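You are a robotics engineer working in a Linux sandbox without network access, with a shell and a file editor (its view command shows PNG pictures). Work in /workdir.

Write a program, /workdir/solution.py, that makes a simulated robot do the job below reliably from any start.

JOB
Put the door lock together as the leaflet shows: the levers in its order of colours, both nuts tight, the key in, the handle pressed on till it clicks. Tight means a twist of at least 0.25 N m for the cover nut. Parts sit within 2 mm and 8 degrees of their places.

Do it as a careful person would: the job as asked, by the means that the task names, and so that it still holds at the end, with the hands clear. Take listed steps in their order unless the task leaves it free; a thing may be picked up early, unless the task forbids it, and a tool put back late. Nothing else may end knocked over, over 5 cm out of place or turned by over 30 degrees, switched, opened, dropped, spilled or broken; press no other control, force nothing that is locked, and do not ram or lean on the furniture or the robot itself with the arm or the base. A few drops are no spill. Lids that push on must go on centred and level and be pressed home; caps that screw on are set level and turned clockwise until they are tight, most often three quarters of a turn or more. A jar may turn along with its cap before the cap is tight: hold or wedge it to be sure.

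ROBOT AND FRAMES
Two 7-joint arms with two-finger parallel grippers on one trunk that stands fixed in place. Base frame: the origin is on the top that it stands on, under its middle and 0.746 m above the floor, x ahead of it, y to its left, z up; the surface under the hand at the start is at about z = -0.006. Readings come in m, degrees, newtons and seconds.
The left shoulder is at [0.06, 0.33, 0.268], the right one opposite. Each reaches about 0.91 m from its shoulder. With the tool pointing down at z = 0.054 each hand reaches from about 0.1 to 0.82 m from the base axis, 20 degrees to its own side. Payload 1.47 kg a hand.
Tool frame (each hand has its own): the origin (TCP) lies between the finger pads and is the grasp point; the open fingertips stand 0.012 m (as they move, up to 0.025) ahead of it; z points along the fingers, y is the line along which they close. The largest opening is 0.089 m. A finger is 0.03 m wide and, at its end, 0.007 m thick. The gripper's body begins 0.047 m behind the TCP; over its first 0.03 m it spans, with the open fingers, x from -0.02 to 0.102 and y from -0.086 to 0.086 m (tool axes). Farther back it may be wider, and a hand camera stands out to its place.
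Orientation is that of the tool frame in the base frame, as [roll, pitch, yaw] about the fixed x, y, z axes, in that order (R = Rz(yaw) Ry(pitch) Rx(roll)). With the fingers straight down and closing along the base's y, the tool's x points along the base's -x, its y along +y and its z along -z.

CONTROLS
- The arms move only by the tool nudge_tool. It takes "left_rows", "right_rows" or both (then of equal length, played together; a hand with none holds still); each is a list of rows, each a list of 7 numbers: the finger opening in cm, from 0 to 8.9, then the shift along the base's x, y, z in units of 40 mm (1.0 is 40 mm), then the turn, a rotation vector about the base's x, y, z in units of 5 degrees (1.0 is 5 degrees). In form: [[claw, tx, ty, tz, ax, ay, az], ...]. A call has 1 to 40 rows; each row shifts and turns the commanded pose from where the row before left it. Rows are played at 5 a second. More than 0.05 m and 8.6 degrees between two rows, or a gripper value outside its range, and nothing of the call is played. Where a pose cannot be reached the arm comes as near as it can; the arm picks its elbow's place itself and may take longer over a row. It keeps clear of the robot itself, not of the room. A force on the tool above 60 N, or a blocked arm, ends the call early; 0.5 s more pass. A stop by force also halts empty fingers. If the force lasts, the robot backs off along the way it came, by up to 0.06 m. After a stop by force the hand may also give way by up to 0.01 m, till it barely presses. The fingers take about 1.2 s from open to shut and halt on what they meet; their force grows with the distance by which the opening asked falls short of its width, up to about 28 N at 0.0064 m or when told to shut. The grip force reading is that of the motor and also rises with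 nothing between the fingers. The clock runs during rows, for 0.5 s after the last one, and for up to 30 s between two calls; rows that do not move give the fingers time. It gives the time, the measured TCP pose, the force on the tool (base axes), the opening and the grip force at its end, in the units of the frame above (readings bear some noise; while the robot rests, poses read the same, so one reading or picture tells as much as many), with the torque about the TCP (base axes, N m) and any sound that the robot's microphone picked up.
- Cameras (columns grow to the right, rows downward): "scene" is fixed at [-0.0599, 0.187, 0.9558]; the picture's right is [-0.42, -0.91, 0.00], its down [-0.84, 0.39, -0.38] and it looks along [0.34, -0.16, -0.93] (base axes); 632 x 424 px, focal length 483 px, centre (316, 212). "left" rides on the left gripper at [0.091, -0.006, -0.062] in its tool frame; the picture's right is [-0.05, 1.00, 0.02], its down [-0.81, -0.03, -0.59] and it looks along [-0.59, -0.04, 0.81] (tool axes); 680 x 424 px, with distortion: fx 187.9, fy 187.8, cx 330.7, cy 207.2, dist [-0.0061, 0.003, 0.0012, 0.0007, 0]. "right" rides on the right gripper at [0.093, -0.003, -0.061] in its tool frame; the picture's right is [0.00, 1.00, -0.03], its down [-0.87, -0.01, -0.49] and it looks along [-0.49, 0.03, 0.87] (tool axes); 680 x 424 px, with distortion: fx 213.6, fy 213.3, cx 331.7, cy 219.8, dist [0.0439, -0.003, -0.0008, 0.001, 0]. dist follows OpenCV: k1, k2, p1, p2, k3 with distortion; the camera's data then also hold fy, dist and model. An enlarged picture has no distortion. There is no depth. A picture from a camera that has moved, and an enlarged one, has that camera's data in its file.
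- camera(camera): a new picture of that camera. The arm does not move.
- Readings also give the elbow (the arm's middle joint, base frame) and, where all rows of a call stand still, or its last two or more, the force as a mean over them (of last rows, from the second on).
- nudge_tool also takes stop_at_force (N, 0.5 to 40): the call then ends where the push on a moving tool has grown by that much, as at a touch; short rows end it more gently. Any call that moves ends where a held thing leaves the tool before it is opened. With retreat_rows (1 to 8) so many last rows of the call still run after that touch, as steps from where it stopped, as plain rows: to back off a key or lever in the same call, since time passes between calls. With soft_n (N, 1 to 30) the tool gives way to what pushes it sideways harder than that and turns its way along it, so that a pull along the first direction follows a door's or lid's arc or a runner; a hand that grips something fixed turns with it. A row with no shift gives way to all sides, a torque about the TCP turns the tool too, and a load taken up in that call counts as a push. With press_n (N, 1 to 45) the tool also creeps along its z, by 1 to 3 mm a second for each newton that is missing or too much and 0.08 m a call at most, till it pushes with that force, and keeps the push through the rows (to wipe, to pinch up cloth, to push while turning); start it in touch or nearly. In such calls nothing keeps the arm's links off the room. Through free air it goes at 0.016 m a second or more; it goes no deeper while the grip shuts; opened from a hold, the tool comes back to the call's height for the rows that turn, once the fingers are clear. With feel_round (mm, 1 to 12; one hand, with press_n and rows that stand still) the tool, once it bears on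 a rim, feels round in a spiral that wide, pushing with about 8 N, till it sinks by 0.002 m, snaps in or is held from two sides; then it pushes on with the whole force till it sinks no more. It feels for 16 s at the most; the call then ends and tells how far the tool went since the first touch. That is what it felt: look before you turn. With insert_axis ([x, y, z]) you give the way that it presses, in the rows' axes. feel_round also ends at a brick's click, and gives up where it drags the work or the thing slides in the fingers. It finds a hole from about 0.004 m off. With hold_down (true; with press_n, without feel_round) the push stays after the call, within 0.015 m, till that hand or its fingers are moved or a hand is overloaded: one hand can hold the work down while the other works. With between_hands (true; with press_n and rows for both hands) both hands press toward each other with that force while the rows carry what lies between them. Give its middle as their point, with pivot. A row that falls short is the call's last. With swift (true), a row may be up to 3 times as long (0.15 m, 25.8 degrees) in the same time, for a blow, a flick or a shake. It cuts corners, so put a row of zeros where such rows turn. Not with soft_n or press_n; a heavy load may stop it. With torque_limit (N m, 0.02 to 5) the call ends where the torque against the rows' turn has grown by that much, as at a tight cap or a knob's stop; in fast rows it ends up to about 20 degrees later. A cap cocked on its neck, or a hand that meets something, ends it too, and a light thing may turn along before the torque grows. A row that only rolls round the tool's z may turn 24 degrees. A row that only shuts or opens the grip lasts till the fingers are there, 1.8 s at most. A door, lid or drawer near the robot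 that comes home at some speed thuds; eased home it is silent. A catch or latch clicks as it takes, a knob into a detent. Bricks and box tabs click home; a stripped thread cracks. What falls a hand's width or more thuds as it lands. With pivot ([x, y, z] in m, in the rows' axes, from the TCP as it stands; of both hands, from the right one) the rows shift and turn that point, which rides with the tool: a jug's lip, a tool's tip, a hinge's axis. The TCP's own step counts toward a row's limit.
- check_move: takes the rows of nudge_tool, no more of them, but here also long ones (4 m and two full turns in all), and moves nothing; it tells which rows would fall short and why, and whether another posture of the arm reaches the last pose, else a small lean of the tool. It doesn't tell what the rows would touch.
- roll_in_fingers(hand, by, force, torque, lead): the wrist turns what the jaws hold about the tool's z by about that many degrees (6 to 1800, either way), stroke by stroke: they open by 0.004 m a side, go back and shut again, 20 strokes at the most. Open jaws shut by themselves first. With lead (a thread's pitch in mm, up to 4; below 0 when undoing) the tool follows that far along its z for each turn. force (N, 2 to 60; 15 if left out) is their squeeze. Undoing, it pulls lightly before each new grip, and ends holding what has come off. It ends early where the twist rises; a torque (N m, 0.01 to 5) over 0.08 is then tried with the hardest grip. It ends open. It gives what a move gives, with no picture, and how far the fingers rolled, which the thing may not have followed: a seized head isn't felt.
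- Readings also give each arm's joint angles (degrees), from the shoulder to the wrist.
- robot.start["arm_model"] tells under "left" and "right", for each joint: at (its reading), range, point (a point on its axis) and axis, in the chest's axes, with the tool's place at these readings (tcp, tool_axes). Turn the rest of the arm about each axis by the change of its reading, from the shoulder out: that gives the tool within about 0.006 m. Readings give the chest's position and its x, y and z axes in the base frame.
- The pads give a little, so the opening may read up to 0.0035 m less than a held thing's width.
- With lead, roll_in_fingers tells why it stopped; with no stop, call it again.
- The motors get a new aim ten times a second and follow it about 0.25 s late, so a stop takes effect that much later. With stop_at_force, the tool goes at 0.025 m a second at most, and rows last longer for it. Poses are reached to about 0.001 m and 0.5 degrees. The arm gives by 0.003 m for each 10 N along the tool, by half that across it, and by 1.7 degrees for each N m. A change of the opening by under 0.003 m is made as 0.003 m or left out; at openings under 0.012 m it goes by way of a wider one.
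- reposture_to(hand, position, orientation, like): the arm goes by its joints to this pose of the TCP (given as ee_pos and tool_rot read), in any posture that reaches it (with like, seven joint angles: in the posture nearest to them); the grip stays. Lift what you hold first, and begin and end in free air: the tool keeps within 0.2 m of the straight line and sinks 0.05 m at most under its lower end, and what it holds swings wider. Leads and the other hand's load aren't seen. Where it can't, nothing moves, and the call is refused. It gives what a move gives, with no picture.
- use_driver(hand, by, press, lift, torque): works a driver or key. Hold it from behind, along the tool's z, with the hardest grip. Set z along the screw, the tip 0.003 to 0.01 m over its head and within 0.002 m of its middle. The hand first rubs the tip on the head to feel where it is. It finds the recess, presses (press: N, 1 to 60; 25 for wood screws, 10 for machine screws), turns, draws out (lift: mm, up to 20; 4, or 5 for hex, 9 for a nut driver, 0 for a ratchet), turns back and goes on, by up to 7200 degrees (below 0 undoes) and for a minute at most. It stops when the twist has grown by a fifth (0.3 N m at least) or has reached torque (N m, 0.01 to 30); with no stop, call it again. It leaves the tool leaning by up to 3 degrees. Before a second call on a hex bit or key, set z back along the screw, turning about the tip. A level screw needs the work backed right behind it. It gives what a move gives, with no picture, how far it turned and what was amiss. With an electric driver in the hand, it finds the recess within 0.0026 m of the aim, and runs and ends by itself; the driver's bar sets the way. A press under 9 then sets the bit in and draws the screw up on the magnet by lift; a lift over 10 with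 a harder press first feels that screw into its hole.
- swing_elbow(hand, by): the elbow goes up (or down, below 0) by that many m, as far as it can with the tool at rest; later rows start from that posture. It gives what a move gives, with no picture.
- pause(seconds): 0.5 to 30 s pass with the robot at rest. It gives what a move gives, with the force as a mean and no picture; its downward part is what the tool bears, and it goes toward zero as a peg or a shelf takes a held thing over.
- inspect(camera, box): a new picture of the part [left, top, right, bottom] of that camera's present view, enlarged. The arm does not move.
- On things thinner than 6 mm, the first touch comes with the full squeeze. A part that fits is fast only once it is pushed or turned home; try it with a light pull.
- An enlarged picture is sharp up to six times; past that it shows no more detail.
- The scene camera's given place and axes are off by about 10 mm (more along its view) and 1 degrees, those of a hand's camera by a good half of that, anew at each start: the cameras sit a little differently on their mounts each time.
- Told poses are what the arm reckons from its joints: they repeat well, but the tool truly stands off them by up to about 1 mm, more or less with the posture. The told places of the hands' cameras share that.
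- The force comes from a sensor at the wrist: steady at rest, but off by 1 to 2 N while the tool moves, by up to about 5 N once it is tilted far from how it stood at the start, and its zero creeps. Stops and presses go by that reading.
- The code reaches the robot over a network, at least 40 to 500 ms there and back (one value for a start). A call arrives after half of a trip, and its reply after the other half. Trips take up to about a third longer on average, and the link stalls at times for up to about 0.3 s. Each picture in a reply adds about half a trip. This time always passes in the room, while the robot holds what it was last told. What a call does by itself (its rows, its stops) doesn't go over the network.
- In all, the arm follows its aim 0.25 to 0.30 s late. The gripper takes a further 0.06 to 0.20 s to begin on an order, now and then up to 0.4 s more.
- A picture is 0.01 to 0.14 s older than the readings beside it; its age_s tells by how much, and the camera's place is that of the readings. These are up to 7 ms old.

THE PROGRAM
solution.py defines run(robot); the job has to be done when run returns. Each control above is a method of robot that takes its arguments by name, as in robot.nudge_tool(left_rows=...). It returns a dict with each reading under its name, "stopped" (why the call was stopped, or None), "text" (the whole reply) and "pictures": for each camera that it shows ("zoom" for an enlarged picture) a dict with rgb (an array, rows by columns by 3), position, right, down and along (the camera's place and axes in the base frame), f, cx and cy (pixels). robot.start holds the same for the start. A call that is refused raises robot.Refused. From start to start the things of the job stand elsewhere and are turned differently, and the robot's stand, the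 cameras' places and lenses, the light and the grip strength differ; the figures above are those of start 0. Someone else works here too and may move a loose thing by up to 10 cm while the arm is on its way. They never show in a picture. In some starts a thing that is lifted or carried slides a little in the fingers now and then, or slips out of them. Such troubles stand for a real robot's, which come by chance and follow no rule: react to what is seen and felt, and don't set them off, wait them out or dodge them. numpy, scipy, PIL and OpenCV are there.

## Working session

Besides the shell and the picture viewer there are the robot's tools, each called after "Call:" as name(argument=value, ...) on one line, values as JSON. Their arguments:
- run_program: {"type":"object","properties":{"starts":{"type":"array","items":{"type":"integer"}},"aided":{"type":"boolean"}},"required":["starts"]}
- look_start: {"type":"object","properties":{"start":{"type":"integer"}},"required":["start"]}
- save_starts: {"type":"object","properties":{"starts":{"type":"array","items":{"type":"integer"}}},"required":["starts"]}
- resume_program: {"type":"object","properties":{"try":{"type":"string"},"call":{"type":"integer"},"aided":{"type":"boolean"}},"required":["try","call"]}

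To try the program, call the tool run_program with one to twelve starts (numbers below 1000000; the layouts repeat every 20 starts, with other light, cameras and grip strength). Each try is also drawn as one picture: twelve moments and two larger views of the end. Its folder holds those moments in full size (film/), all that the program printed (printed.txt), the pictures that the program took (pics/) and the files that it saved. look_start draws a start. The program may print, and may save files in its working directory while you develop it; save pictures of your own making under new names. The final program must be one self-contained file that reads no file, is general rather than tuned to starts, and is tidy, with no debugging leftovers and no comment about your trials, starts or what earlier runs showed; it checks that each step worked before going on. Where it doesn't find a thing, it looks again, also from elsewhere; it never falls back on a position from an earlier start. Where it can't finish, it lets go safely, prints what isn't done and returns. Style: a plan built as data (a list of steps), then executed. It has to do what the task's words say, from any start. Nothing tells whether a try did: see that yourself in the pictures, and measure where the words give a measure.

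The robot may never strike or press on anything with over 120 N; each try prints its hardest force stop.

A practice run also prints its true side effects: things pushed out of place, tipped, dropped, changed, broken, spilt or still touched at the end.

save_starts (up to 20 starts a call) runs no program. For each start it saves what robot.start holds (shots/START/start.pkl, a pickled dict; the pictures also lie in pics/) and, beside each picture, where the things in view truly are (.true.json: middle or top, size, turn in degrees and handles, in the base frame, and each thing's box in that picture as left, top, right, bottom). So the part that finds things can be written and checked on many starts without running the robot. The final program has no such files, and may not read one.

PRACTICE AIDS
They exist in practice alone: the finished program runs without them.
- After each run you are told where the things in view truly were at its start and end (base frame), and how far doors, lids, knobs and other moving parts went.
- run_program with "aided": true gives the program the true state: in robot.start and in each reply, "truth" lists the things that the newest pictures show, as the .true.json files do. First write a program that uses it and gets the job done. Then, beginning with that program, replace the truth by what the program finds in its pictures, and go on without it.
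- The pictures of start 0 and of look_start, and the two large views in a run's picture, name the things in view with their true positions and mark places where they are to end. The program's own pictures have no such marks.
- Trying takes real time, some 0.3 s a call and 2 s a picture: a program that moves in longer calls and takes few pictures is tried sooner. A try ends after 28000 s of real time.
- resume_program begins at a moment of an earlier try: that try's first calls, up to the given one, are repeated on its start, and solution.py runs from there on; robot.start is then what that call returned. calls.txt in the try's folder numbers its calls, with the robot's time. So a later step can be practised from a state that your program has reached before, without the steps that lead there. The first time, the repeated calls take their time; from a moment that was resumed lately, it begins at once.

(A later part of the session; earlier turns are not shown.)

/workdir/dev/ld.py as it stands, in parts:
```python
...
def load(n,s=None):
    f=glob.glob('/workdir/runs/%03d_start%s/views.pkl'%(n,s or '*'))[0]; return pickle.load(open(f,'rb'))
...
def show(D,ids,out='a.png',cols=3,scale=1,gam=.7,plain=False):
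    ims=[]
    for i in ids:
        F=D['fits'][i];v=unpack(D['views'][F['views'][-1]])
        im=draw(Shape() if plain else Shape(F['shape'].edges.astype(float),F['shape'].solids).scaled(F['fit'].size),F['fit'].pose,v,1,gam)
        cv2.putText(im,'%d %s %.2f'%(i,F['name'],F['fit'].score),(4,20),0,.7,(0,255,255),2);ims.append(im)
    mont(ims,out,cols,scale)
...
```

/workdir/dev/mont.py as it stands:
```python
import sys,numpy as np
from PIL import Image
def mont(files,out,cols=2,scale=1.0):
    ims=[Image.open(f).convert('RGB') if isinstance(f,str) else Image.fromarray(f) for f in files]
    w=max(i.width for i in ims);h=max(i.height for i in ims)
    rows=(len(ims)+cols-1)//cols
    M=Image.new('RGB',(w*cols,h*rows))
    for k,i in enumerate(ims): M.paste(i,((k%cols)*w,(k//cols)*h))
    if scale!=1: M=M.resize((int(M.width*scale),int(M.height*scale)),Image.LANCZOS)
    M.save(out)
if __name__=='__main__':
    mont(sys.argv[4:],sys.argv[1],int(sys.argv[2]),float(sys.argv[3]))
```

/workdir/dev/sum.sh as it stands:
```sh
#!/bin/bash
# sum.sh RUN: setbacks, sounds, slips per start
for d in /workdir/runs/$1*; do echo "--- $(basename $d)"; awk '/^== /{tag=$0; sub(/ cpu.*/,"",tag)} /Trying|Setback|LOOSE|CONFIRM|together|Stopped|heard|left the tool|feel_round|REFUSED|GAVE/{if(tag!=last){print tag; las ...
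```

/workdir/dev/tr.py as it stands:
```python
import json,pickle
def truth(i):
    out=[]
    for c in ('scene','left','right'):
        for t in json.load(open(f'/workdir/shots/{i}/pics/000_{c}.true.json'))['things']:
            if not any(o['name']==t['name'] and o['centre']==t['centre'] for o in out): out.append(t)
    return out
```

Call:
run_program(starts=[100,108,115])

```text
start 100: the program ran to its end; ended at 1282 s after 855 calls; force stops 0; side effects: none; picture: runs/045_start100/film.png
truly, at the start (base frame, m): lock case middle [0.245, 0.015, 0.014], turned -61.0 degrees; red lock lever middle [0.338, 0.198, 0.01], turned -77.0 degrees; yellow lock lever middle [0.227, 0.175, 0.01], turned -77.0 degrees; green lock lever middle [0.174, 0.16, 0.01], turned -77.0 degrees; blue lock lever middle [0.282, 0.186, 0.01], turned -74.0 degrees; latch bolt middle [0.432, 0.036, 0.004], turned -97.0 degrees; dead bolt middle [0.363, -0.014, 0.004], turned -98.0 degrees; brass follower middle [0.393, 0.221, 0.006], turned -64.0 degrees; nylon spacer middle [0.164, 0.278, -0.003], turned -66.0 degrees; handle rose middle [0.406, 0.275, -0.002], turned -75.0 degrees; lock cover middle [0.171, -0.208, 0.016], turned -6.0 degrees; square spindle middle [0.399, -0.148, 0.027], turned 152.0 degrees; door key middle [0.385, -0.201, 0.035], turned -114.0 degrees; coil spring middle [0.366, -0.274, 0.021], turned 76.0 degrees; cover nut middle [0.452, 0.205, 0.004], turned 107.0 degrees; cover nut middle [0.097, 0.189, 0.004], turned 77.0 degrees
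truly, at the end (base frame, m): lock case middle [0.251, 0.009, 0.014], turned -62.0 degrees; red lock lever middle [0.247, -0.008, 0.002], turned -61.0 degrees; blue lock lever middle [0.247, -0.009, 0.011], turned -62.0 degrees; latch bolt middle [0.285, 0.012, 0.007], turned -62.0 degrees; dead bolt middle [0.256, -0.027, 0.007], turned -62.0 degrees; brass follower middle [0.242, 0.062, 0.009], turned -63.0 degrees; handle rose middle [0.234, 0.059, 0.027], turned -50.0 degrees; lock cover middle [0.252, 0.008, 0.026], turned -62.0 degrees; square spindle middle [0.234, 0.058, 0.026], turned -63.0 degrees; door key middle [0.229, -0.024, 0.034], turned -62.0 degrees; cover nut middle [0.264, 0.036, 0.033], turned -53.0 degrees; cover nut middle [0.243, -0.06, 0.033], turned 98.0 degrees; door handle middle [0.211, 0.102, 0.06], turned -63.0 degrees

start 108: the program ran to its end; ended at 1866 s after 1096 calls; force stops 0; side effects: none; picture: runs/045_start108/film.png
truly, at the start (base frame, m): lock case middle [0.226, -0.285, 0.017], turned -81.0 degrees; red lock lever middle [0.19, -0.149, 0.013], turned -80.0 degrees; yellow lock lever middle [0.364, -0.116, 0.013], turned -73.0 degrees; green lock lever middle [0.247, -0.136, 0.013], turned -78.0 degrees; blue lock lever middle [0.308, -0.125, 0.013], turned -77.0 degrees; latch bolt middle [0.451, -0.316, 0.006], turned 59.0 degrees; dead bolt middle [0.358, -0.313, 0.006], turned 109.0 degrees; brass follower middle [0.255, 0.015, 0.009], turned -81.0 degrees; nylon spacer middle [0.268, -0.022, -0.001], turned -123.0 degrees; handle rose middle [0.33, 0.039, 0.0], turned -83.0 degrees; lock cover middle [0.099, -0.497, 0.019], turned 117.0 degrees; square spindle middle [0.365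, -0.518, 0.029], turned 156.0 degrees; door key middle [0.354, -0.572, 0.038], turned -106.0 degrees; coil spring middle [0.342, -0.636, 0.024], turned 79.0 degrees; cover nut middle [0.492, -0.027, 0.006], turned 109.0 degrees; cover nut middle [0.483, -0.163, 0.006], turned 115.0 degrees
truly, at the end (base frame, m): lock case middle [0.221, -0.295, 0.017], turned -82.0 degrees; yellow lock lever middle [0.212, -0.31, 0.008], turned -82.0 degrees; green lock lever middle [0.212, -0.31, 0.011], turned -82.0 degrees; blue lock lever middle [0.212, -0.31, 0.014], turned -82.0 degrees; latch bolt middle [0.254, -0.303, 0.009], turned -82.0 degrees; dead bolt middle [0.214, -0.331, 0.009], turned -82.0 degrees; brass follower middle [0.23, -0.242, 0.012], turned -83.0 degrees; nylon spacer middle [0.208, -0.287, 0.018], turned -53.0 degrees; handle rose middle [0.33, 0.039, 0.0], turned -83.0 degrees; lock cover middle [0.222, -0.295, 0.029], turned -81.0 degrees; square spindle middle [0.365, -0.518, 0.029], turned 156.0 degrees; door key middle [0.163, -0.323, 0.021], turned -81.0 degrees; cover nut middle [0.191, -0.357, 0.035], turned 152.0 degrees; cover nut middle [0.243, -0.274, 0.035], turned -144.0 degrees; door handle middle [0.396, -0.598, 0.047], turned -98.0 degrees

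start 115: the program ran to its end; ended at 1678 s after 935 calls; force stops 0; side effects: none; picture: runs/045_start115/film.png
truly, at the start (base frame, m): lock case middle [0.268, -0.041, 0.012], turned -99.0 degrees; red lock lever middle [0.245, 0.143, 0.009], turned -93.0 degrees; yellow lock lever middle [0.406, 0.144, 0.009], turned -89.0 degrees; green lock lever middle [0.301, 0.143, 0.009], turned -94.0 degrees; blue lock lever middle [0.353, 0.144, 0.009], turned -93.0 degrees; latch bolt middle [0.444, -0.048, 0.002], turned 87.0 degrees; dead bolt middle [0.365, -0.066, 0.002], turned 93.0 degrees; nylon spacer middle [0.268, 0.31, -0.005], turned -117.0 degrees; handle rose middle [0.354, 0.29, -0.004], turned -34.0 degrees; lock cover middle [0.282, -0.224, 0.014], turned 71.0 degrees; square spindle middle [0.405, -0.161, 0.024], turned 160.0 degrees; door key middle [0.399, -0.213, 0.032], turned -97.0 degrees; coil spring middle [0.412, -0.277, 0.019], turned 79.0 degrees; cover nut middle [0.386, 0.372, 0.002], turned 122.0 degrees; cover nut middle [0.448, 0.292, 0.002], turned 92.0 degrees; door handle middle [0.447, -0.253, 0.041], turned -97.0 degrees
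truly, at the end (base frame, m): lock case middle [0.27, -0.038, 0.012], turned -97.0 degrees; yellow lock lever middle [0.257, -0.049, 0.003], turned -97.0 degrees; green lock lever middle [0.257, -0.049, 0.006], turned -97.0 degrees; blue lock lever middle [0.257, -0.049, 0.009], turned -97.0 degrees; latch bolt middle [0.299, -0.054, 0.005], turned -97.0 degrees; dead bolt middle [0.254, -0.069, 0.005], turned -97.0 degrees; handle rose middle [0.283, 0.011, 0.024], turned 4.0 degrees; lock cover middle [0.27, -0.038, 0.023], turned -97.0 degrees; square spindle middle [0.283, 0.01, 0.023], turned -97.0 degrees; door key middle [0.234, -0.051, 0.031], turned -97.0 degrees; cover nut middle [0.226, -0.087, 0.029], turned -152.0 degrees; cover nut middle [0.295, -0.024, 0.029], turned 32.0 degrees; door handle middle [0.29, 0.057, 0.056], turned -97.0 degrees
```

```bash
cd /workdir && dev/sum.sh 045 200 | grep -v CONFIRM | head -120
```

```text
--- 045_start100
== set_in third lever call 225
   #249 t378 r nudge [254.  -21.8  31.7] g24.4 F [ 1.7 -1.5  0.6] {'press_n': 5, 'insert_axis': [0, 0, -1], 'feel_round': 3} the right tool went since the first touch: [0.0022, -0.0028, -0.0001] stopp
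== press_home handle call 844
   #852 t1277 l nudge [236.   53.7 110.3] g0.0 F [-0.9 -2.7 13.9] {'press_n': 15, 'insert_axis': [0, 0, -1]} heard: snap
PRINT The lock is together.
--- 045_start108
== set_in fourth lever call 269
PRINT Setback: the fourth lever is not where it should be.
== set_in second nut call 566
   #581 REFUSED the robot refused reposture_to: it found no way there; nothing moved
   #598 t1011 l nudge [ 195.2 -348.9   71. ] g23.7 F [-1.2  0.2 -0.3] {'press_n': 5, 'insert_axis': [0, 0, -1], 'feel_round': 3} the left tool went since the first touch: [-0.0011, 0.0011, -0.0057] st
== set_in key call 775
   #796 REFUSED the robot refused reposture_to: it found no way there; nothing moved
   #819 t1393 r nudge [ 205.5 -313.7   78.8] g4.4 F [ 0.8  0.  -0.7] {'press_n': 5, 'insert_axis': [0, 0, -1], 'feel_round': 3} the right tool went since the first touch: [0.0005, -0.0001, -0.0107] st
   LOOSE key [ 2.93  3.14 -0.   -0.85 -0.1   0.38]
PRINT Setback: the key does not sit right.
   LOOSE key [ 2.93  3.14 -0.   -0.85 -0.1   0.38]
   #851 t1448 r nudge [ 211.3 -313.1  102.8] g4.4 F [ 1.8 -3.3  2.9] {'press_n': 5, 'insert_axis': [0, 0, -1], 'feel_round': 3} the right tool went since the first touch: [0.0029, 0.0, -0.0013]
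PRINT Setback: the key does not go in.
   #869 t1483 r nudge [ 205.  -313.4  102.3] g4.4 F [ 0.4 -4.   3.3] {'press_n': 5, 'insert_axis': [0, 0, -1], 'feel_round': 3} the right tool went since the first touch: [-0.0006, 0.002, -0.0017]
PRINT Setback: the key does not go in.
   #887 t1519 r nudge [ 204.8 -314.7  101.9] g4.4 F [ 2.2 -2.7  3. ] {'press_n': 5, 'insert_axis': [0, 0, -1], 'feel_round': 3} the right tool went since the first touch: [0.0034, 0.0015, -0.0015]
PRINT Setback: the key does not go in.
   #905 t1547 r nudge [ 193.2 -318.    70.5] g4.4 F [ 1.4  0.  -0.8] {'press_n': 5, 'insert_axis': [0, 0, -1], 'feel_round': 3} the right tool went since the first touch: [-0.0055, -0.0009, -0.0151] s
   LOOSE key [-3.43  0.79  0.01 -0.53  0.04 -0.37]
PRINT Setback: the key does not sit right.
   LOOSE key [-3.43  0.79  0.01 -0.53  0.04 -0.37]
PRINT Setback: the fingers missed the key.
PRINT Stopped: the key is nowhere to be found. Not done: put the key in, put the spindle in, put the rose on, put the handle on, press the handle home, bring the hands clear.
--- 045_start115
== set_in follower call 73
PRINT Setback: the follower is not where it should be.
   #109 REFUSED the robot refused reposture_to: it found no way there; nothing moved
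== set_in fourth lever call 279
PRINT Setback: the fourth lever is not where it should be.
== set_in spacer call 320
PRINT Setback: the hand met something over the spacer.
== press_home handle call 921
   #932 t1672 l nudge [282.9   6.4 104.2] g0.0 F [-8.5  3.8 28.2] {'press_n': 30, 'insert_axis': [0, 0, -1]} heard: snap
PRINT The lock is together.
```

```bash
cd /workdir && awk '/== set_in key/{p=1} p' runs/045_start108/log.txt | cut -c1-330 | head -150
```

```text
== set_in key call 775 cpu 113
   choose right [  0.   0.  53.   0.   0. -90.] lean -45 at [ 354. -572.    1.    0.    0. -106.]
   #776 t1326 l repos [ 206.2 -143.1  216.2] g0.0 F [ 0.9 -0.9 -1. ] [ -47.  -11.  -27.  143.  -46.   15. -123.] cl64  
   #777 t1329 l repos [296.2 351.3 594.1] g0.0 F [ 0.3 -0.1 -0.2] [  5. -20.   0.  70.  -0. 130.  -0.] cl128  
   #778 t1332 r repos [ 489.8 -370.   224.7] g34.0 F [-0.1  1.4 -0.3] [ 54. -34. -47. 148. 108. -16. -42.] cl128  
   #779 t1333 r repos [ 457.4 -296.5  247.7] g34.0 F [-0.1  1.3  0. ] [ 51. -51. -45. 158. 110.  -4. -43.] cl117  
   #780 t1338 r repos [ 361.9 -574.8  182.8] g34.0 F [ 0.8  0.  -1.5] [ 16.  39. -61.  97.   9. 103. 144.] cl86  
      fit165 v197 stand: 0.77 seen 240 [-0.05  0.15  0.21  0.01  0.   -0.16] 0.0s 
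      fit166 v198 key: 0.76 seen 52 [ 0.18 -0.54 -0.04  0.78  0.21  0.13] 0.0s 
   #783 t1340 r nudge [ 362.2 -574.4  182.5] g16.1 F [ 0.8 -0.2 -1.4]  
   #784 t1344 r nudge [ 360.6 -574.4  116.1] g16.1 F [ 0.7  0.  -1.7] {'stop_at_force': 6} 
      fit167 v199 stand: 0.80 seen 337 [-0.18  0.03 -0.42 -0.   -0.    0.07] 0.0s 
      fit168 v200 key: 0.82 seen 41 [-0.05 -0.47  0.    0.67  0.1   0.04] 0.0s 
   #787 t1346 r pause [ 360.8 -574.4  116.4] g16.1 F [ 0.7  0.1 -1.6] {'seconds': 0.6} 
   #788 t1348 r nudge [ 359.9 -574.5  103.4] g16.1 F [ 0.9  0.  -1.2] {'stop_at_force': 5} 
   #789 t1350 r nudge [ 361.3 -574.2   80.2] g16.1 F [ 1.1  0.  -1.7] {'stop_at_force': 5} 
   #790 t1352 r nudge [ 361.2 -574.    80. ] g4.4 F [ 1.2  0.1 -1.7]  
   #791 t1353 r nudge [ 363.5 -573.4   80.4] g4.4 F [ 1.   0.  -1.5]  
   #792 t1355 r nudge [ 363.2 -573.5  125.5] g4.4 F [ 0.7 -0.1 -1.7]  
   #793 t1356 r pause [ 363.2 -573.5  125.5] g4.4 F [ 0.9  0.  -1.8] {'seconds': 0.6} 
   #794 t1358 r nudge [ 363.4 -573.4  170.7] g4.4 F [ 1.2  0.2 -1.6]  
      fit169 v201 key: 0.65 seen 24 [-0.    1.16  0.09 -0.19  0.    0.03] 0.7s 
      held [-1.24 -0.01  1.04 -0.   -0.19  0.03] to seat [277.88 120.81  89.72  -0.13   0.29 -19.02]
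   #796 REFUSED the robot refused reposture_to: it found no way there; nothing moved
   #797 t1361 r repos [ 362.8 -538.2  199.9] g4.4 F [ 0.9 -0.1 -1.7] [ 24.  28. -60. 104.   4. 100. 118.] cl91  
   #798 t1362 r repos [ 354.5 -506.1  221.6] g4.4 F [ 0.9 -0.4 -1.5] [ 30.  18. -61. 108.   1. 102.  93.] cl105  
   #799 t1364 r repos [ 343.3 -476.4  235.1] g4.4 F [ 0.9  0.1 -1.8] [ 37.   9. -62. 112.  -2. 103.  69.] cl119  
   #800 t1365 r repos [ 328.3 -450.2  242.7] g4.4 F [ 0.9  0.2 -1.5] [ 38.  -0. -58. 116.  -5. 104.  44.] cl128  
   #801 t1366 r repos [ 311.8 -427.4  244.7] g4.4 F [ 0.8 -0.1 -2. ] [ 46.  -8. -62. 120.  -7. 105.  18.] cl128  
   #802 t1368 r repos [ 294.9 -406.4  241.6] g4.4 F [ 0.9  0.1 -1.7] [ 53. -17. -63. 124. -10. 106.  -8.] cl128  
   #803 t1370 r repos [ 277.5 -386.4  234.4] g4.4 F [ 1.1 -0.5 -1.9] [ 60. -27. -65. 128. -13. 107. -32.] cl128  
   #804 t1371 r repos [ 260.2 -367.7  223.2] g4.4 F [ 0.8  0.1 -1.7] [ 71. -41. -68. 132. -18. 110. -52.] cl112  
   #805 t1372 r repos [ 242.7 -349.6  211. ] g4.4 F [ 0.9  0.1 -1.8] [ 74. -46. -68. 137. -20. 110. -81.] cl92  
   #806 t1374 r repos [ 225.4 -330.6  196.1] g4.4 F [ 1.1 -0.3 -1.9] [  82.  -56.  -69.  141.  -23.  111. -105.] cl74  
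   #807 t1375 r repos [ 206.6 -311.9  182.3] g4.4 F [ 1.2 -0.1 -2. ] [  88.  -67.  -70.  145.  -27.  113. -128.] cl42  
      fit170 v202 key: 0.73 seen 24 [-0.05 -0.04  0.47 -0.08  0.04 -0.06] 0.8s 
      held [-1.22 -0.05  1.51 -0.04 -0.28 -0.03] to seat [  0.15   1.54 102.69  -0.13   0.05   0.08]
      fit171 v203 case: 0.61 seen 308 [ 0.19 -0.44 -0.38 -0.    0.01 -0.23] 0.1s 
      fit172 v204 cover: 0.83 seen 143 [ 0.96  0.58  0.09 -0.1  -0.    0.51] 0.1s 
   #811 t1379 r nudge [ 204.6 -313.8  119.1] g4.4 F [ 1.  -0.3 -1.6]  
      fit173 v205 key: 0.76 seen 22 [-0.02 -0.02  0.28  0.12 -0.04 -0.05] 0.8s 
      held [-1.17 -0.08  1.79 -0.   -0.16 -0.08] to seat [ 0.92 -0.04 40.68  0.12  0.18  0.69]
      fit174 v206 case: 0.74 seen 377 [-0.12  0.09  0.09 -0.02  0.01 -0.02] 0.1s 
      fit175 v207 cover: 0.81 seen 171 [ 0.    0.07  0.04 -0.09 -0.05 -0.02] 0.1s 
   #815 t1382 r nudge [ 204.8 -313.6  107.5] g4.4 F [ 1.2 -0.2 -1.6]  
   #816 t1384 r pause [ 204.9 -313.4  107.3] g4.4 F [ 1.1 -0.2 -1.7] {'seconds': 0.6} 
   #817 t1388 r nudge [ 204.8 -313.5   89.4] g4.4 F [ 1.3 -0.4 -1. ] {'stop_at_force': 4.0} stopped in row 20 (right hand) TOUCH
      fit176 v208 key: 0.82 seen 21 [-0.   -0.12  0.14 -0.24  0.02 -0.01] 0.0s 
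      held [-1.11 -0.08  1.93 -0.02 -0.4  -0.09] to seat [ 0.86 -0.49 10.9  -0.16  0.16  0.7 ]
   #819 t1393 r nudge [ 205.5 -313.7   78.8] g4.4 F [ 0.8  0.  -0.7] {'press_n': 5, 'insert_axis': [0, 0, -1], 'feel_round': 3} the right tool went since the first touch: [0.0005, -0.0001, -0.0107] stopped in row 1 (right hand): it sank and bears again, or is held from two sides; the commanded pose is now the measured one
      fit177 v209 key: 0.82 seen 22 [-0.   -0.08  0.13 -0.13 -0.01 -0.01] 0.0s 
      held [-1.07 -0.08  2.06 -0.01 -0.53 -0.1 ] to seat [ 0.48  0.27  0.15 -0.15  0.53  0.73]
   DEPTH [ 0.48  0.27  0.15 -0.15  0.53  0.73]
   #821 t1395 r nudge [ 205.5 -313.6   78.8] g9.9 F [ 0.7  0.  -1.2]  
   #822 t1396 r nudge [ 205.  -313.5   93.8] g9.9 F [ 1.2 -0.1 -1.6]  
   #823 t1398 r nudge [ 204.8 -313.6  126.7] g9.9 F [ 0.8 -0.1 -1.5]  
      fit178 v210 case: 0.71 seen 380 [ 0.39 -0.25  0.08 -0.01  0.    0.03] 0.1s 
      fit179 v211 key: 0.72 seen 55 [ 2.86  3.7  -0.   -0.85 -0.1   0.38] 0.7s 
   LOOSE key [ 2.93  3.14 -0.   -0.85 -0.1   0.38]
PRINT Setback: the key does not sit right.
   LOOSE key [ 2.93  3.14 -0.   -0.85 -0.1   0.38]
   choose right [  0.   0.  53.   0.   0. -90.] lean -45 at [ 201. -317.    0.   -1.    0.  -82.]
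   #826 t1401 r repos [ 210.7 -315.   182.7] g9.9 F [ 1.1 -0.3 -1.6] [  89.  -66.  -71.  144.  -27.  113. -129.] cl48  
      fit180 v212 key: 0.74 seen 42 [-0.23  0.22  0.05  0.04 -0.01 -0.09] 0.0s 
   #828 t1403 r nudge [ 210.6 -315.1  182.3] g16.1 F [ 1.1 -0.3 -1.6]  
   #829 t1407 r nudge [ 210.6 -314.6  116.2] g16.1 F [ 1.1 -0.1 -1.2] {'stop_at_force': 6} 
      fit181 v213 key: 0.72 seen 54 [-0.05  0.03  0.13  0.56  0.02  0.18] 0.0s 
   #831 t1408 r pause [ 210.6 -314.5  116.4] g16.1 F [ 1.  -0.1 -1.2] {'seconds': 0.6} 
   #832 t1410 r nudge [ 209.2 -315.1  104.4] g16.1 F [ 1.2 -0.2 -1.4] {'stop_at_force': 5} 
   #833 t1412 r nudge [ 209.3 -315.1   80.7] g16.1 F [ 0.8 -0.2 -1.3] {'stop_at_force': 5} 
   #834 t1414 r nudge [ 208.9 -314.2   80.5] g4.8 F [ 0.2  2.4 -1.5]  
   #835 t1416 r nudge [ 209.7 -314.9  125.7] g4.4 F [ 0.8 -0.1 -1.8]  
   #836 t1418 r pause [ 209.6 -314.9  125.5] g4.4 F [ 1.  -0.1 -1.7] {'seconds': 0.6} 
   #837 t1419 r nudge [ 209.1 -315.1  172.2] g4.4 F [ 1.1  0.  -1.9]  
      fit182 v214 key: 0.78 seen 21 [-0.01  4.35  0.48  7.67 -0.01 -0.01] 0.8s 
      held [-2.24 -0.02  0.33  0.01  7.67 -0.01] to seat [ 3.44 12.2  92.19  7.52 -0.23  0.29]
   #839 t1422 r repos [ 205.5 -312.6  182.1] g4.4 F [ 1.   0.1 -1.7] [  88.  -66.  -70.  145.  -27.  112. -129.] cl42  
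      fit183 v215 key: 0.73 seen 21 [ 0.   -0.02  0.02  0.    0.    0.01] 0.0s 
      held [-2.21 -0.01  0.35  0.01  7.68 -0.  ] to seat [  0.57   8.9  102.32   7.55  -0.19   0.31]
      fit184 v216 case: 0.71 seen 307 [-0.21  0.03 -0.02 -0.01  0.02  0.04] 0.1s 
      fit185 v217 cover: 0.82 seen 156 [-0.03 -0.01  0.04 -0.02 -0.05 -0.06] 0.1s 
   #843 t1424 r nudge [ 207.4 -313.3  119.1] g4.4 F [ 1.2 -0.4 -1.7]  
      fit186 v218 key: 0.84 seen 21 [ 0.01 -0.01  0.03  0.    0.01 -0.01] 0.0s 
      held [-2.2  -0.    0.38 -0.    7.68 -0.01] to seat [ 1.22 -0.14 39.86  0.02 -0.05  0.61]
      fit187 v219 case: 0.77 seen 265 [ 0.05  0.09 -0.44  0.01  0.01  0.03] 0.1s 
      fit188 v220 cover: 0.79 seen 133 [ 0.01  0.05  0.01  0.   -0.03  0.02] 0.1s 
   #847 t1427 r nudge [ 207.3 -313.5  106.8] g4.4 F [ 1.1 -0.5 -1.6]  
   #848 t1428 r pause [ 207.6 -313.4  107.2] g4.4 F [ 1.  -0.4 -1.6] {'seconds': 0.6} 
   #849 t1430 r nudge [ 207.9 -313.3  104.3] g4.4 F [ 1.3 -0.2 -1.2] {'stop_at_force': 4.0} stopped in row 6 (right hand) TOUCH
      fit189 v221 key: 0.81 seen 21 [ 0.01  0.02  0.01 -0.    0.01  0.02] 0.0s 
      held [-2.21  0.01  0.38 -0.01  7.68  0.01] to seat [ 1.03  0.55 25.51  0.03 -0.05  0.62]
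   #851 t1448 r nudge [ 211.3 -313.1  102.8] g4.4 F [ 1.8 -3.3  2.9] {'press_n': 5, 'insert_axis': [0, 0, -1], 'feel_round': 3} the right tool went since the first touch: [0.0029, 0.0, -0.0013]
      fit190 v222 key: 0.72 seen 21 [-0.01  0.12  0.02 -0.02 -0.01  0.03] 0.0s 
      held [-2.34 -0.    0.42  0.01  7.66  0.04] to seat [ 1.66  2.88 24.39 -0.74 -0.34  0.2 ]
   #853 t1450 r nudge [ 210.3 -312.2  115.9] g4.4 F [ 1.5 -0.2 -1.8]  
   #854 t1452 r nudge [ 210.1 -312.2  162.1] g4.4 F [ 1.4 -0.1 -1.9]  
   #855 t1453 r pause [ 210.1 -312.2  161.8] g4.4 F [ 1.2 -0.1 -1.8] {'seconds': 0.6} 
   #856 t1455 r nudge [ 210.2 -312.4  169.1] g4.4 F [ 1.1 -0.3 -2.1]  
PRINT Setback: the key does not go in.
   #857 t1456 r repos [ 205.9 -312.9  182.3] g4.4 F [ 0.8 -0.3 -1.8] [  88.  -66.  -70.  145.  -26.  112. -129.] cl42  
      fit191 v223 key: 0.69 seen 21 [-0.01 -0.04  0.07  0.01 -0.01  0.01] 0.8s 
      held [-2.29 -0.01  0.48  0.01  7.66  0.05] to seat [  0.39   9.16 102.95   7.41  -0.01   0.15]
      fit192 v224 case: 0.69 seen 334 [ 1.39 -2.96  0.23 -0.    0.02  0.4 ] 0.1s 
      fit193 v225 cover: 0.85 seen 148 [ 0.07 -0.12  0.06 -0.03  0.02 -0.04] 0.1s 
   #861 t1460 r nudge [ 204.3 -315.3  119.1] g4.4 F [ 1.2 -0.3 -1.3]  
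      fit194 v226 key: 0.85 seen 21 [-0.01 -0.    0.06  0.   -0.01 -0.01] 0.0s 
      held [-2.28 -0.03  0.54  0.03  7.66  0.04] to seat [ 1.08  0.15 40.12  0.11 -0.02  0.49]
      fit195 v227 case: 0.78 seen 262 [ 0.01  0.56 -0.28  0.   -0.    0.01] 0.1s 
      fit196 v228 cover: 0.80 seen 127 [ 0.11  0.07 -0.01 -0.   -0.04  0.03] 0.1s 
   #865 t1462 r nudge [ 205.  -315.6  107.1] g4.4 F [ 1.1  0.  -1.8]  
   #866 t1464 r pause [ 205.2 -315.7  107.3] g4.4 F [ 1.2  0.  -1.7] {'seconds': 0.6} 
   #867 t1465 r nudge [ 205.2 -315.5  104. ] g4.4 F [ 1.4 -0.1 -1.2] {'stop_at_force': 4.0} stopped in row 5 (right hand) TOUCH
      fit197 v229 key: 0.82 seen 21 [-0.    0.    0.05 -0.   -0.    0.  ] 0.0s 
      held [-2.28 -0.03  0.59  0.03  7.66  0.04] to seat [ 1.19  0.38 25.44  0.09  0.03  0.45]
   #869 t1483 r nudge [ 205.  -313.4  102.3] g4.4 F [ 0.4 -4.   3.3] {'press_n': 5, 'insert_axis': [0, 0, -1], 'feel_round': 3} the right tool went since the first touch: [-0.0006, 0.002, -0.0017]
      fit198 v230 key: 0.68 seen 21 [-0.    0.2   0.07 -0.03 -0.01  0.01] 0.8s 
      held [-2.48 -0.03  0.69  0.03  7.63  0.05] to seat [-0.11 -1.21 24.13 -1.17 -0.36  1.21]
   #871 t1486 r nudge [ 205.3 -311.5  116.6] g4.4 F [ 1.4  0.  -1.7]  
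   #872 t1488 r nudge [ 205.1 -312.   161.7] g4.4 F [ 1.7  0.  -1.6]  
   #873 t1489 r pause [ 205.1 -312.1  161.5] g4.4 F [ 1.6 -0.1 -1.7] {'seconds': 0.6} 
   #874 t1491 r nudge [ 205.  -312.2  168.8] g4.4 F [ 1.4 -0.4 -1.7]  
PRINT Setback: the key does not go in.
   #875 t1492 r repos [ 203.5 -314.9  182.6] g4.4 F [ 1.2  0.  -1.9] [  87.  -67.  -69.  145.  -27.  113. -129.] cl40  
      fit199 v231 key: 0.71 seen 21 [ 0.    0.    0.08 -0.    0.   -0.01] 0.8s 
      held [-2.47 -0.03  0.77  0.03  7.63  0.04] to seat [  0.32   9.15 103.54   7.53   0.01  -0.01]
      fit200 v232 case: 0.72 seen 314 [ 0.51 -4.38  0.46  0.    0.03 -0.23] 0.1s 
      fit201 v233 cover: 0.82 seen 154 [-0.05 -0.07  0.01 -0.02  0.01 -0.02] 0.1s 
   #879 t1496 r nudge [ 200.  -316.7  118.7] g4.4 F [ 1.1 -0.3 -1.6]  
      fit202 v234 key: 0.78 seen 20 [ 0.   -0.    0.08  0.    0.    0.02] 0.0s 
      held [-2.46 -0.03  0.85  0.03  7.63  0.06] to seat [ 1.42 -0.23 40.53  0.11 -0.1   0.69]
      fit203 v235 case: 0.78 seen 258 [-0.04  0.22 -0.01  0.01  0.    0.03] 0.1s 
      fit204 v236 cover: 0.81 seen 125 [-0.03  0.01 -0.01  0.   -0.03  0.01] 0.1s 
   #883 t1498 r nudge [ 200.7 -316.6  106.7] g4.4 F [ 1.3 -0.5 -1.7]  
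   #884 t1499 r pause [ 200.6 -316.7  106.8] g4.4 F [ 1.3 -0.4 -1.7] {'seconds': 0.6} 
   #885 t1501 r nudge [ 200.8 -316.5  103.8] g4.4 F [ 1.4  0.  -0.9] {'stop_at_force': 4.0} stopped in row 6 (right hand) TOUCH
      fit205 v237 key: 0.76 seen 21 [ 0.    0.    0.06 -0.    0.    0.02] 0.0s 
      held [-2.45 -0.02  0.91  0.02  7.63  0.09] to seat [ 1.39  0.14 24.91  0.1  -0.1   0.67]
   #887 t1519 r nudge [ 204.8 -314.7  101.9] g4.4 F [ 2.2 -2.7  3. ] {'press_n': 5, 'insert_axis': [0, 0, -1], 'feel_round': 3} the right tool went since the first touch: [0.0034, 0.0015, -0.0015]
      fit206 v238 key: 0.65 seen 21 [-0.    0.09  0.06 -0.01  0.    0.02] 0.9s 
      held [-2.54 -0.02  0.98  0.03  7.62  0.11] to seat [ 0.52  2.73 23.72 -0.77 -0.24  1.42]
   #889 t1522 r nudge [ 204.7 -313.4  115.2] g4.4 F [ 1.5 -0.3 -1.9]  
   #890 t1524 r nudge [ 204.6 -313.9  160.9] g4.4 F [ 1.6  0.  -2. ]  
   #891 t1526 r pause [ 204.5 -313.9  160.7] g4.4 F [ 1.6 -0.1 -2. ] {'seconds': 0.6} 
   #892 t1527 r nudge [ 204.3 -313.9  168.5] g4.4 F [ 1.7 -0.2 -1.9]  
PRINT Setback: the key does not go in.
   #893 t1528 r repos [ 199.9 -315.8  182.6] g4.4 F [ 1.5  0.1 -1.9] [  86.  -67.  -69.  146.  -26.  113. -129.] cl36  
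      fit207 v239 key: 0.80 seen 20 [-0.02  3.41  0.5   7.81 -0.03 -0.01] 0.8s 
      held [-3.74 -0.05  1.5   0.04 15.43  0.1 ] to seat [  0.32  18.03 105.54  15.42  -0.09   0.13]
      fit208 v240 case: 0.68 seen 338 [ 0.83 -2.66  0.32  0.    0.02  0.31] 0.1s 
      fit209 v241 cover: 0.84 seen 149 [ 0.04 -0.01  0.01 -0.02  0.02 -0.  ] 0.1s 
```

View /workdir/runs/045_start108/film.png

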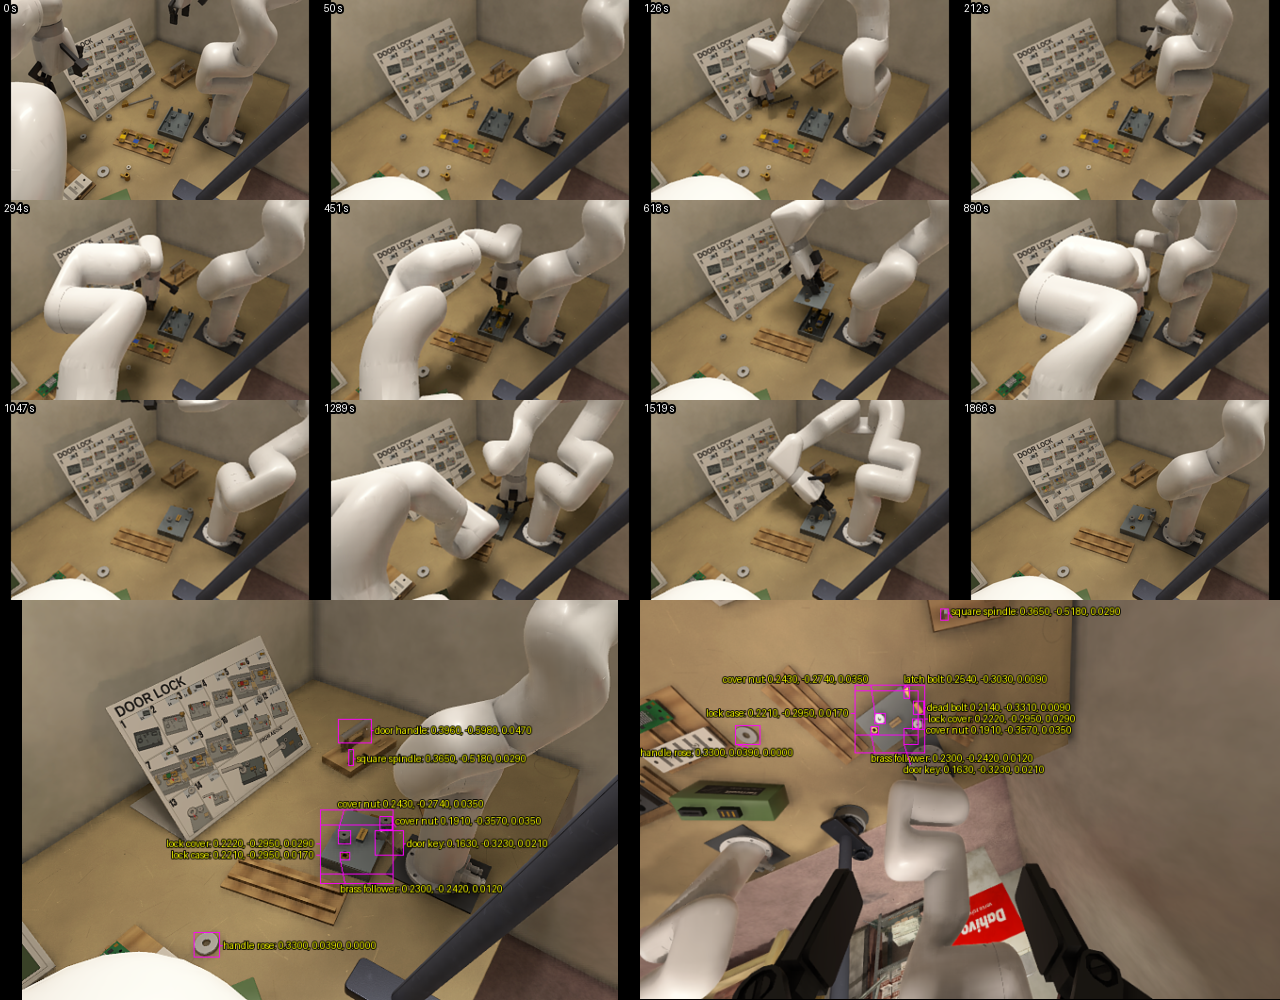

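```bash
cd /workdir/dev && cat ld.py && cat ../src/40_vision.py && export OMP_NUM_THREADS=1 && python -c "
from ld import *
D=load(45,108)
show(D,[179,180,181,182,177,207])
"
```

```text
from lock import *
import pickle,glob,time
from mont import mont
np.set_printoptions(precision=2,suppress=True,linewidth=170)
def unpack(d):
    v=View(np.ascontiguousarray(cv2.imdecode(d['jpg'],1)[...,::-1]),d['camera'],d['focal'],d['centre'],draw_fingers(d['gap']).weighted(0).moved(d['tool']),d['tool']);v.d=d;return v
def load(n,s=None):
    f=glob.glob('/workdir/runs/%03d_start%s/views.pkl'%(n,s or '*'))[0]; return pickle.load(open(f,'rb'))
def draw(shape,T,v,k=1,gam=1,im=None):
    if im is None: im=cv2.resize((255*(v.rgb/255.)**gam).astype(np.uint8),None,fx=k,fy=k,interpolation=cv2.INTER_CUBIC)
    P=Probes(*probe(shape,T,v,1))
    if len(P.points):
        b=P.nearest(np.zeros(len(P.points)),1.6*(.1+.5*P.pixel))[1]
        for u,x in zip(v.project(apply(T,P.points)),b): cv2.circle(im,tuple(np.rint(((u+.5)*k-.5)*8).astype(int)),6,(0,255,0) if x>.5 else (255,0,0),-1,cv2.LINE_AA,3)
    return im
from tr import truth
def survey(s):
    f=sorted(glob.glob('/workdir/runs/00[679]_start%d/views.pkl'%s))[-1];D=pickle.load(open(f,'rb'))
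    V=[unpack(d) for d in D['views']];T=truth(s%20)
    for d in D['views']:
        for t in d['truth'] or []:
            if not any(o['name']==t['name'] for o in T): T.append(t)
    TT={}
    for d in D['views'][::-1]+[D]:
        for t in d['truth'] or []:
            n=t['name']
            if n in TT and n=='cover nut' and norm(np.subtract(TT[n]['centre'],t['centre']))>.01: n+=' 2'
            TT.setdefault(n,t)
    return V,TT
def rectv(v,F,xr,yr,k=3,gam=.7):
    xs=np.arange(xr[0],xr[1],1/k);ys=np.arange(yr[1],yr[0],-1/k)
    P=np.stack([*np.meshgrid(xs,ys),np.zeros((len(ys),len(xs)))],-1)
    return np.uint8(255*(cv2.remap(v.rgb,v.project(apply(F,P)).astype(np.float32),None,cv2.INTER_CUBIC)/255)**gam)
def tpose(t,z=None): return pose(t['centre'][0]*1000,t['centre'][1]*1000,t['foot_top_z'][0]*1000 if z is None else z,t['yaw'])
def show(D,ids,out='a.png',cols=3,scale=1,gam=.7,plain=False):
    ims=[]
    for i in ids:
        F=D['fits'][i];v=unpack(D['views'][F['views'][-1]])
        im=draw(Shape() if plain else Shape(F['shape'].edges.astype(float),F['shape'].solids).scaled(F['fit'].size),F['fit'].pose,v,1,gam)
        cv2.putText(im,'%d %s %.2f'%(i,F['name'],F['fit'].score),(4,20),0,.7,(0,255,255),2);ims.append(im)
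    mont(ims,out,cols,scale)
def showv(D,ids,out='a.png',cols=3,scale=1,gam=.7):
    ims=[]
    for i in ids:
        im=np.uint8(255*(unpack(D['views'][i]).rgb/255)**gam);cv2.putText(im,'v%d'%i,(4,20),0,.7,(0,255,255),2);ims.append(im)
    mont(ims,out,cols,scale)
def ck(run,tag): return pickle.loads(pickle.load(open(glob.glob('/workdir/runs/%s*/ck.pkl'%run)[0],'rb'))[tag])
def showm(L,out='a.png',cols=3,scale=.75,gam=.7):
    """L: (run,start,view) -> best fit in that view"""
    ims=[];cache={}
    for r,s,n in L:
        if (r,s) not in cache: cache.clear();cache[r,s]=load(r,s)
        D=cache[r,s];v=unpack(D['views'][n]);Fs=[F for F in D['fits'] if F['views'][-1]==n]
        F=max(Fs,key=lambda F:F['fit'].score) if Fs else None
        im=draw(Shape(F['shape'].edges.astype(float),F['shape'].solids).scaled(F['fit'].size),F['fit'].pose,v,1,gam) if F else np.uint8(255*(v.rgb/255)**gam)
        cv2.putText(im,'%d:%d %s'%(s,n,'%s %.2f'%(F['name'],F['fit'].score) if F else ''),(4,20),0,.7,(0,255,255),2);ims.append(im)
    mont(ims,out,cols,scale)
# ---------------------------------------------------------------- measuring in pictures

@dataclass
class View:
    """An undistorted picture, its camera, the shapes that may hide things in it, and the pose of its hand."""
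    rgb: np.ndarray
    camera: np.ndarray
    focal: float
    centre: np.ndarray
    screens: Shape
    tool: np.ndarray

    def __post_init__(self):
        self.tone = cv2.GaussianBlur(np.log(self.rgb.astype(np.float32) + 40), (0, 0), 0.7)
        self.station = tuple(np.rint(self.camera[:3, 3] / 10))

    def project(self, points):
        c = apply(inv(self.camera), points)
        return c[..., :2] / np.maximum(c[..., 2:], 1.0) * self.focal + self.centre

    def contains(self, uv, border=3):
        return np.all((uv > border) & (uv < np.array(self.rgb.shape[1::-1]) - 1 - border), axis=-1)

    def merit(self, points):
        """How well each point shows: best from straight above, zero where hidden."""
        uv, eye = self.project(points), self.camera[:3, 3]
        merit = unit(eye - points)[:, 2] * self.contains(uv, 8)
        merit[merit > 0] *= ~self.screens.hides(points[merit > 0], eye)
        return merit

    def colours(self, points):
        """The colours of those points that show."""
        uv = self.project(points)
        uv = np.rint(uv[self.contains(uv) & ~self.screens.hides(points, self.camera[:3, 3])]).astype(int)
        return self.rgb[uv[:, 1], uv[:, 0]].astype(float)


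@dataclass
class Probes:
    """Lines across a shape's edges, with the offsets and strengths of the picture's edges along each."""
    points: np.ndarray
    normals: np.ndarray
    weights: np.ndarray
    pixel: np.ndarray
    offsets: np.ndarray
    strengths: np.ndarray

    def nearest(self, shift, spread):
        """The most likely offset for each probe when it has moved by `shift`, and the belief in it."""
        belief = self.strengths * np.exp(-0.5 * ((self.offsets - shift[:, None]) / spread[:, None]) ** 2)
        best = np.arange(len(belief)), belief.argmax(1)
        return self.offsets[best], belief[best]


def probe(shape, T, view, reach, limit=900):
    """Finds the picture's edges within `reach` of those of the shape at pose T."""
    eye = apply(inv(T), view.camera[:3, 3])
    edges = shape.edges[view.contains(view.project(apply(T, shape.edges[:, :3])), -60)]
    stride = len(edges) // (2 * limit) + 1
    p, t, w = Shape(edges[::stride], shape.solids).outline(eye)
    world = apply(T, p)
    keep = view.contains(view.project(world), 5) & ~view.screens.hides(world, view.camera[:3, 3], 1.0)
    p, t, w = p[keep], t[keep], w[keep] * stride
    if not len(p):
        return p, p, w, w, np.zeros((0, 5)), np.zeros((0, 5))
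    m = unit(np.cross(t, eye - p))
    uv, ahead, aside = (view.project(apply(T, p + d)) for d in (0, 0.1 * t, 0.1 * m))
    along = unit(ahead - uv)
    across = along[:, ::-1] * (1, -1)
    rate = ((aside - uv) * across).sum(1) * 10
    across, pixel = across * np.sign(rate)[:, None], 1 / np.abs(rate)
    n = int(np.clip(reach / np.median(pixel), 3, 60)) + 3
    steps = np.arange(-n, n + 1)
    grid = uv[:, None] + steps[:, None] * across[:, None]
    strips = [cv2.remap(view.tone, (grid + k * along[:, None]).astype(np.float32), None, cv2.INTER_LINEAR,
                        borderMode=cv2.BORDER_REPLICATE) for k in (-2, 0, 2)]
    mean = sum(strips) / 3
    slope = norm(mean[:, 2:] - mean[:, :-2]) / 2
    skew = norm(strips[2] - strips[0])[:, 2:-2] / 4
    left, mid, right = slope[:, :-2], slope[:, 1:-1], slope[:, 2:]
    peak = (mid > left) & (mid >= right)
    strength = peak * mid ** 2 / (mid ** 2 + 0.016 ** 2 + (2.5 * skew) ** 2) * (0.85 + 0.15 * np.tanh(mid / 0.1))
    offset = steps[2:-2] + peak * 0.5 * (left - right) / np.minimum(left - 2 * mid + right, -1e-9)
    best = np.arange(len(p))[:, None], np.argsort(-strength, axis=1)[:, :5]
    return p, m, w, pixel, offset[best] * pixel[:, None], strength[best]


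def probe_all(shape, T, views, reach):
    return Probes(*map(np.concatenate, zip(*(probe(shape, T, view, reach) for view in views))))


@dataclass
class Fit:
    """A measured pose, the share of the shape's edges that the pictures bear out, and how much of it shows."""
    pose: np.ndarray
    score: float = 0.0
    seen: float = 0.0
    size: float = 1.0


def best_start(probes, J, reach, slack):
    """The shift and turn, on a coarse grid, that brings most probes onto an edge."""
    pick = slice(None, None, len(J) // 250 + 1)
    w, J = probes.weights[pick], J[pick] * slack
    gain, axes = np.linalg.eigh(J.T @ (J * w[:, None]) / w.sum())
    gain, axes = np.sqrt(np.maximum(gain[-3:], 1e-9)), axes[:, -3:]
    step = max(reach / 9, 0.2)
    spans = [np.arange(-n, n + 1) * step / g for g in gain for n in [int(min(0.7 * reach, 2.5 * g) / step)]]
    grid = np.stack(np.meshgrid(*spans), -1).reshape(-1, 3) @ axes.T
    bins = np.arange(-60, 61) * step / 3
    table = (probes.strengths[pick, :, None] * np.exp(-0.5 * ((probes.offsets[pick, :, None] - bins) / step) ** 2))
    index = np.clip(np.rint(grid @ J.T * 3 / step).astype(int) + 60, 0, 120)
    score = table.max(1)[np.arange(len(J)), index] @ w / w.sum() - 0.004 * norm(grid) ** 2
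    return grid[score.argmax()] * slack, step


def fit(shape, guess, views, slack, reach=3.0, stretch=1e-6):
    """Lays a shape's edges onto the pictures' edges.

    `slack` tells how far the guess may be off along and about the shape's axes, `stretch` how far its size.
    """
    slack = np.r_[slack, stretch]
    total = np.zeros(7)
    for stage, span in enumerate((reach, max(reach / 3, 1.0), 0.8)):
        probes = probe_all(shape.scaled(1 + total[6]), guess @ twist(total), views, span)
        if len(probes.points) < 12:
            return Fit(guess)
        p, m = probes.points, probes.normals
        J = np.c_[m, np.radians(np.cross(p, m)), (p * m).sum(1)]
        x, coarse = best_start(probes, J, reach, slack) if stage == 0 else (np.zeros(7), span / 3)
        fine = 0.1 + 0.5 * probes.pixel
        for blur in np.geomspace(1.5 * coarse, 0.03, 8):
            offset, belief = probes.nearest(J @ x, fine + blur)
            w = belief * probes.weights / (fine + blur) ** 2 / 8
            x = np.linalg.solve(J.T @ (J * w[:, None]) + np.diag(slack ** -2), J.T @ (w * offset) - total / slack ** 2)
        total += x
    belief = probes.nearest(J @ x, 1.6 * fine)[1]
    return Fit(guess @ twist(total), belief @ probes.weights / probes.weights.sum(), probes.weights.sum(), 1 + total[6])


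def match(shape, guess, views, slack, spread, frame=None, reach=4.0, sure=0.72):
    """Fits a shape; unless that fit is sure, also from guesses that lie off by `spread`, which have to fit better.

    Slack and spread go by the axes of `frame`, or else by the base's axes through the shape's middle.
    """
    def merit(found):
        off = twist_of(inv(frame) @ found.pose) / slack
        return found.score - 0.015 * np.log1p(off @ off)

    frame = pose(*apply(guess, shape.middle)) if frame is None else frame
    shape = shape.moved(inv(frame) @ guess)
    best = fit(shape, frame, views, slack, reach)
    if best.score < sure:
        starts = itertools.product(*({-off, 0, off} for off in spread))
        other = max((fit(shape, frame @ twist(start), views, slack, reach) for start in starts), key=merit)
        for _ in range(2):
            other = fit(shape, other.pose, views, slack, reach)
            best = other if merit(other) > merit(best) + 0.03 else best
    return replace(best, pose=best.pose @ inv(frame) @ guess)
```

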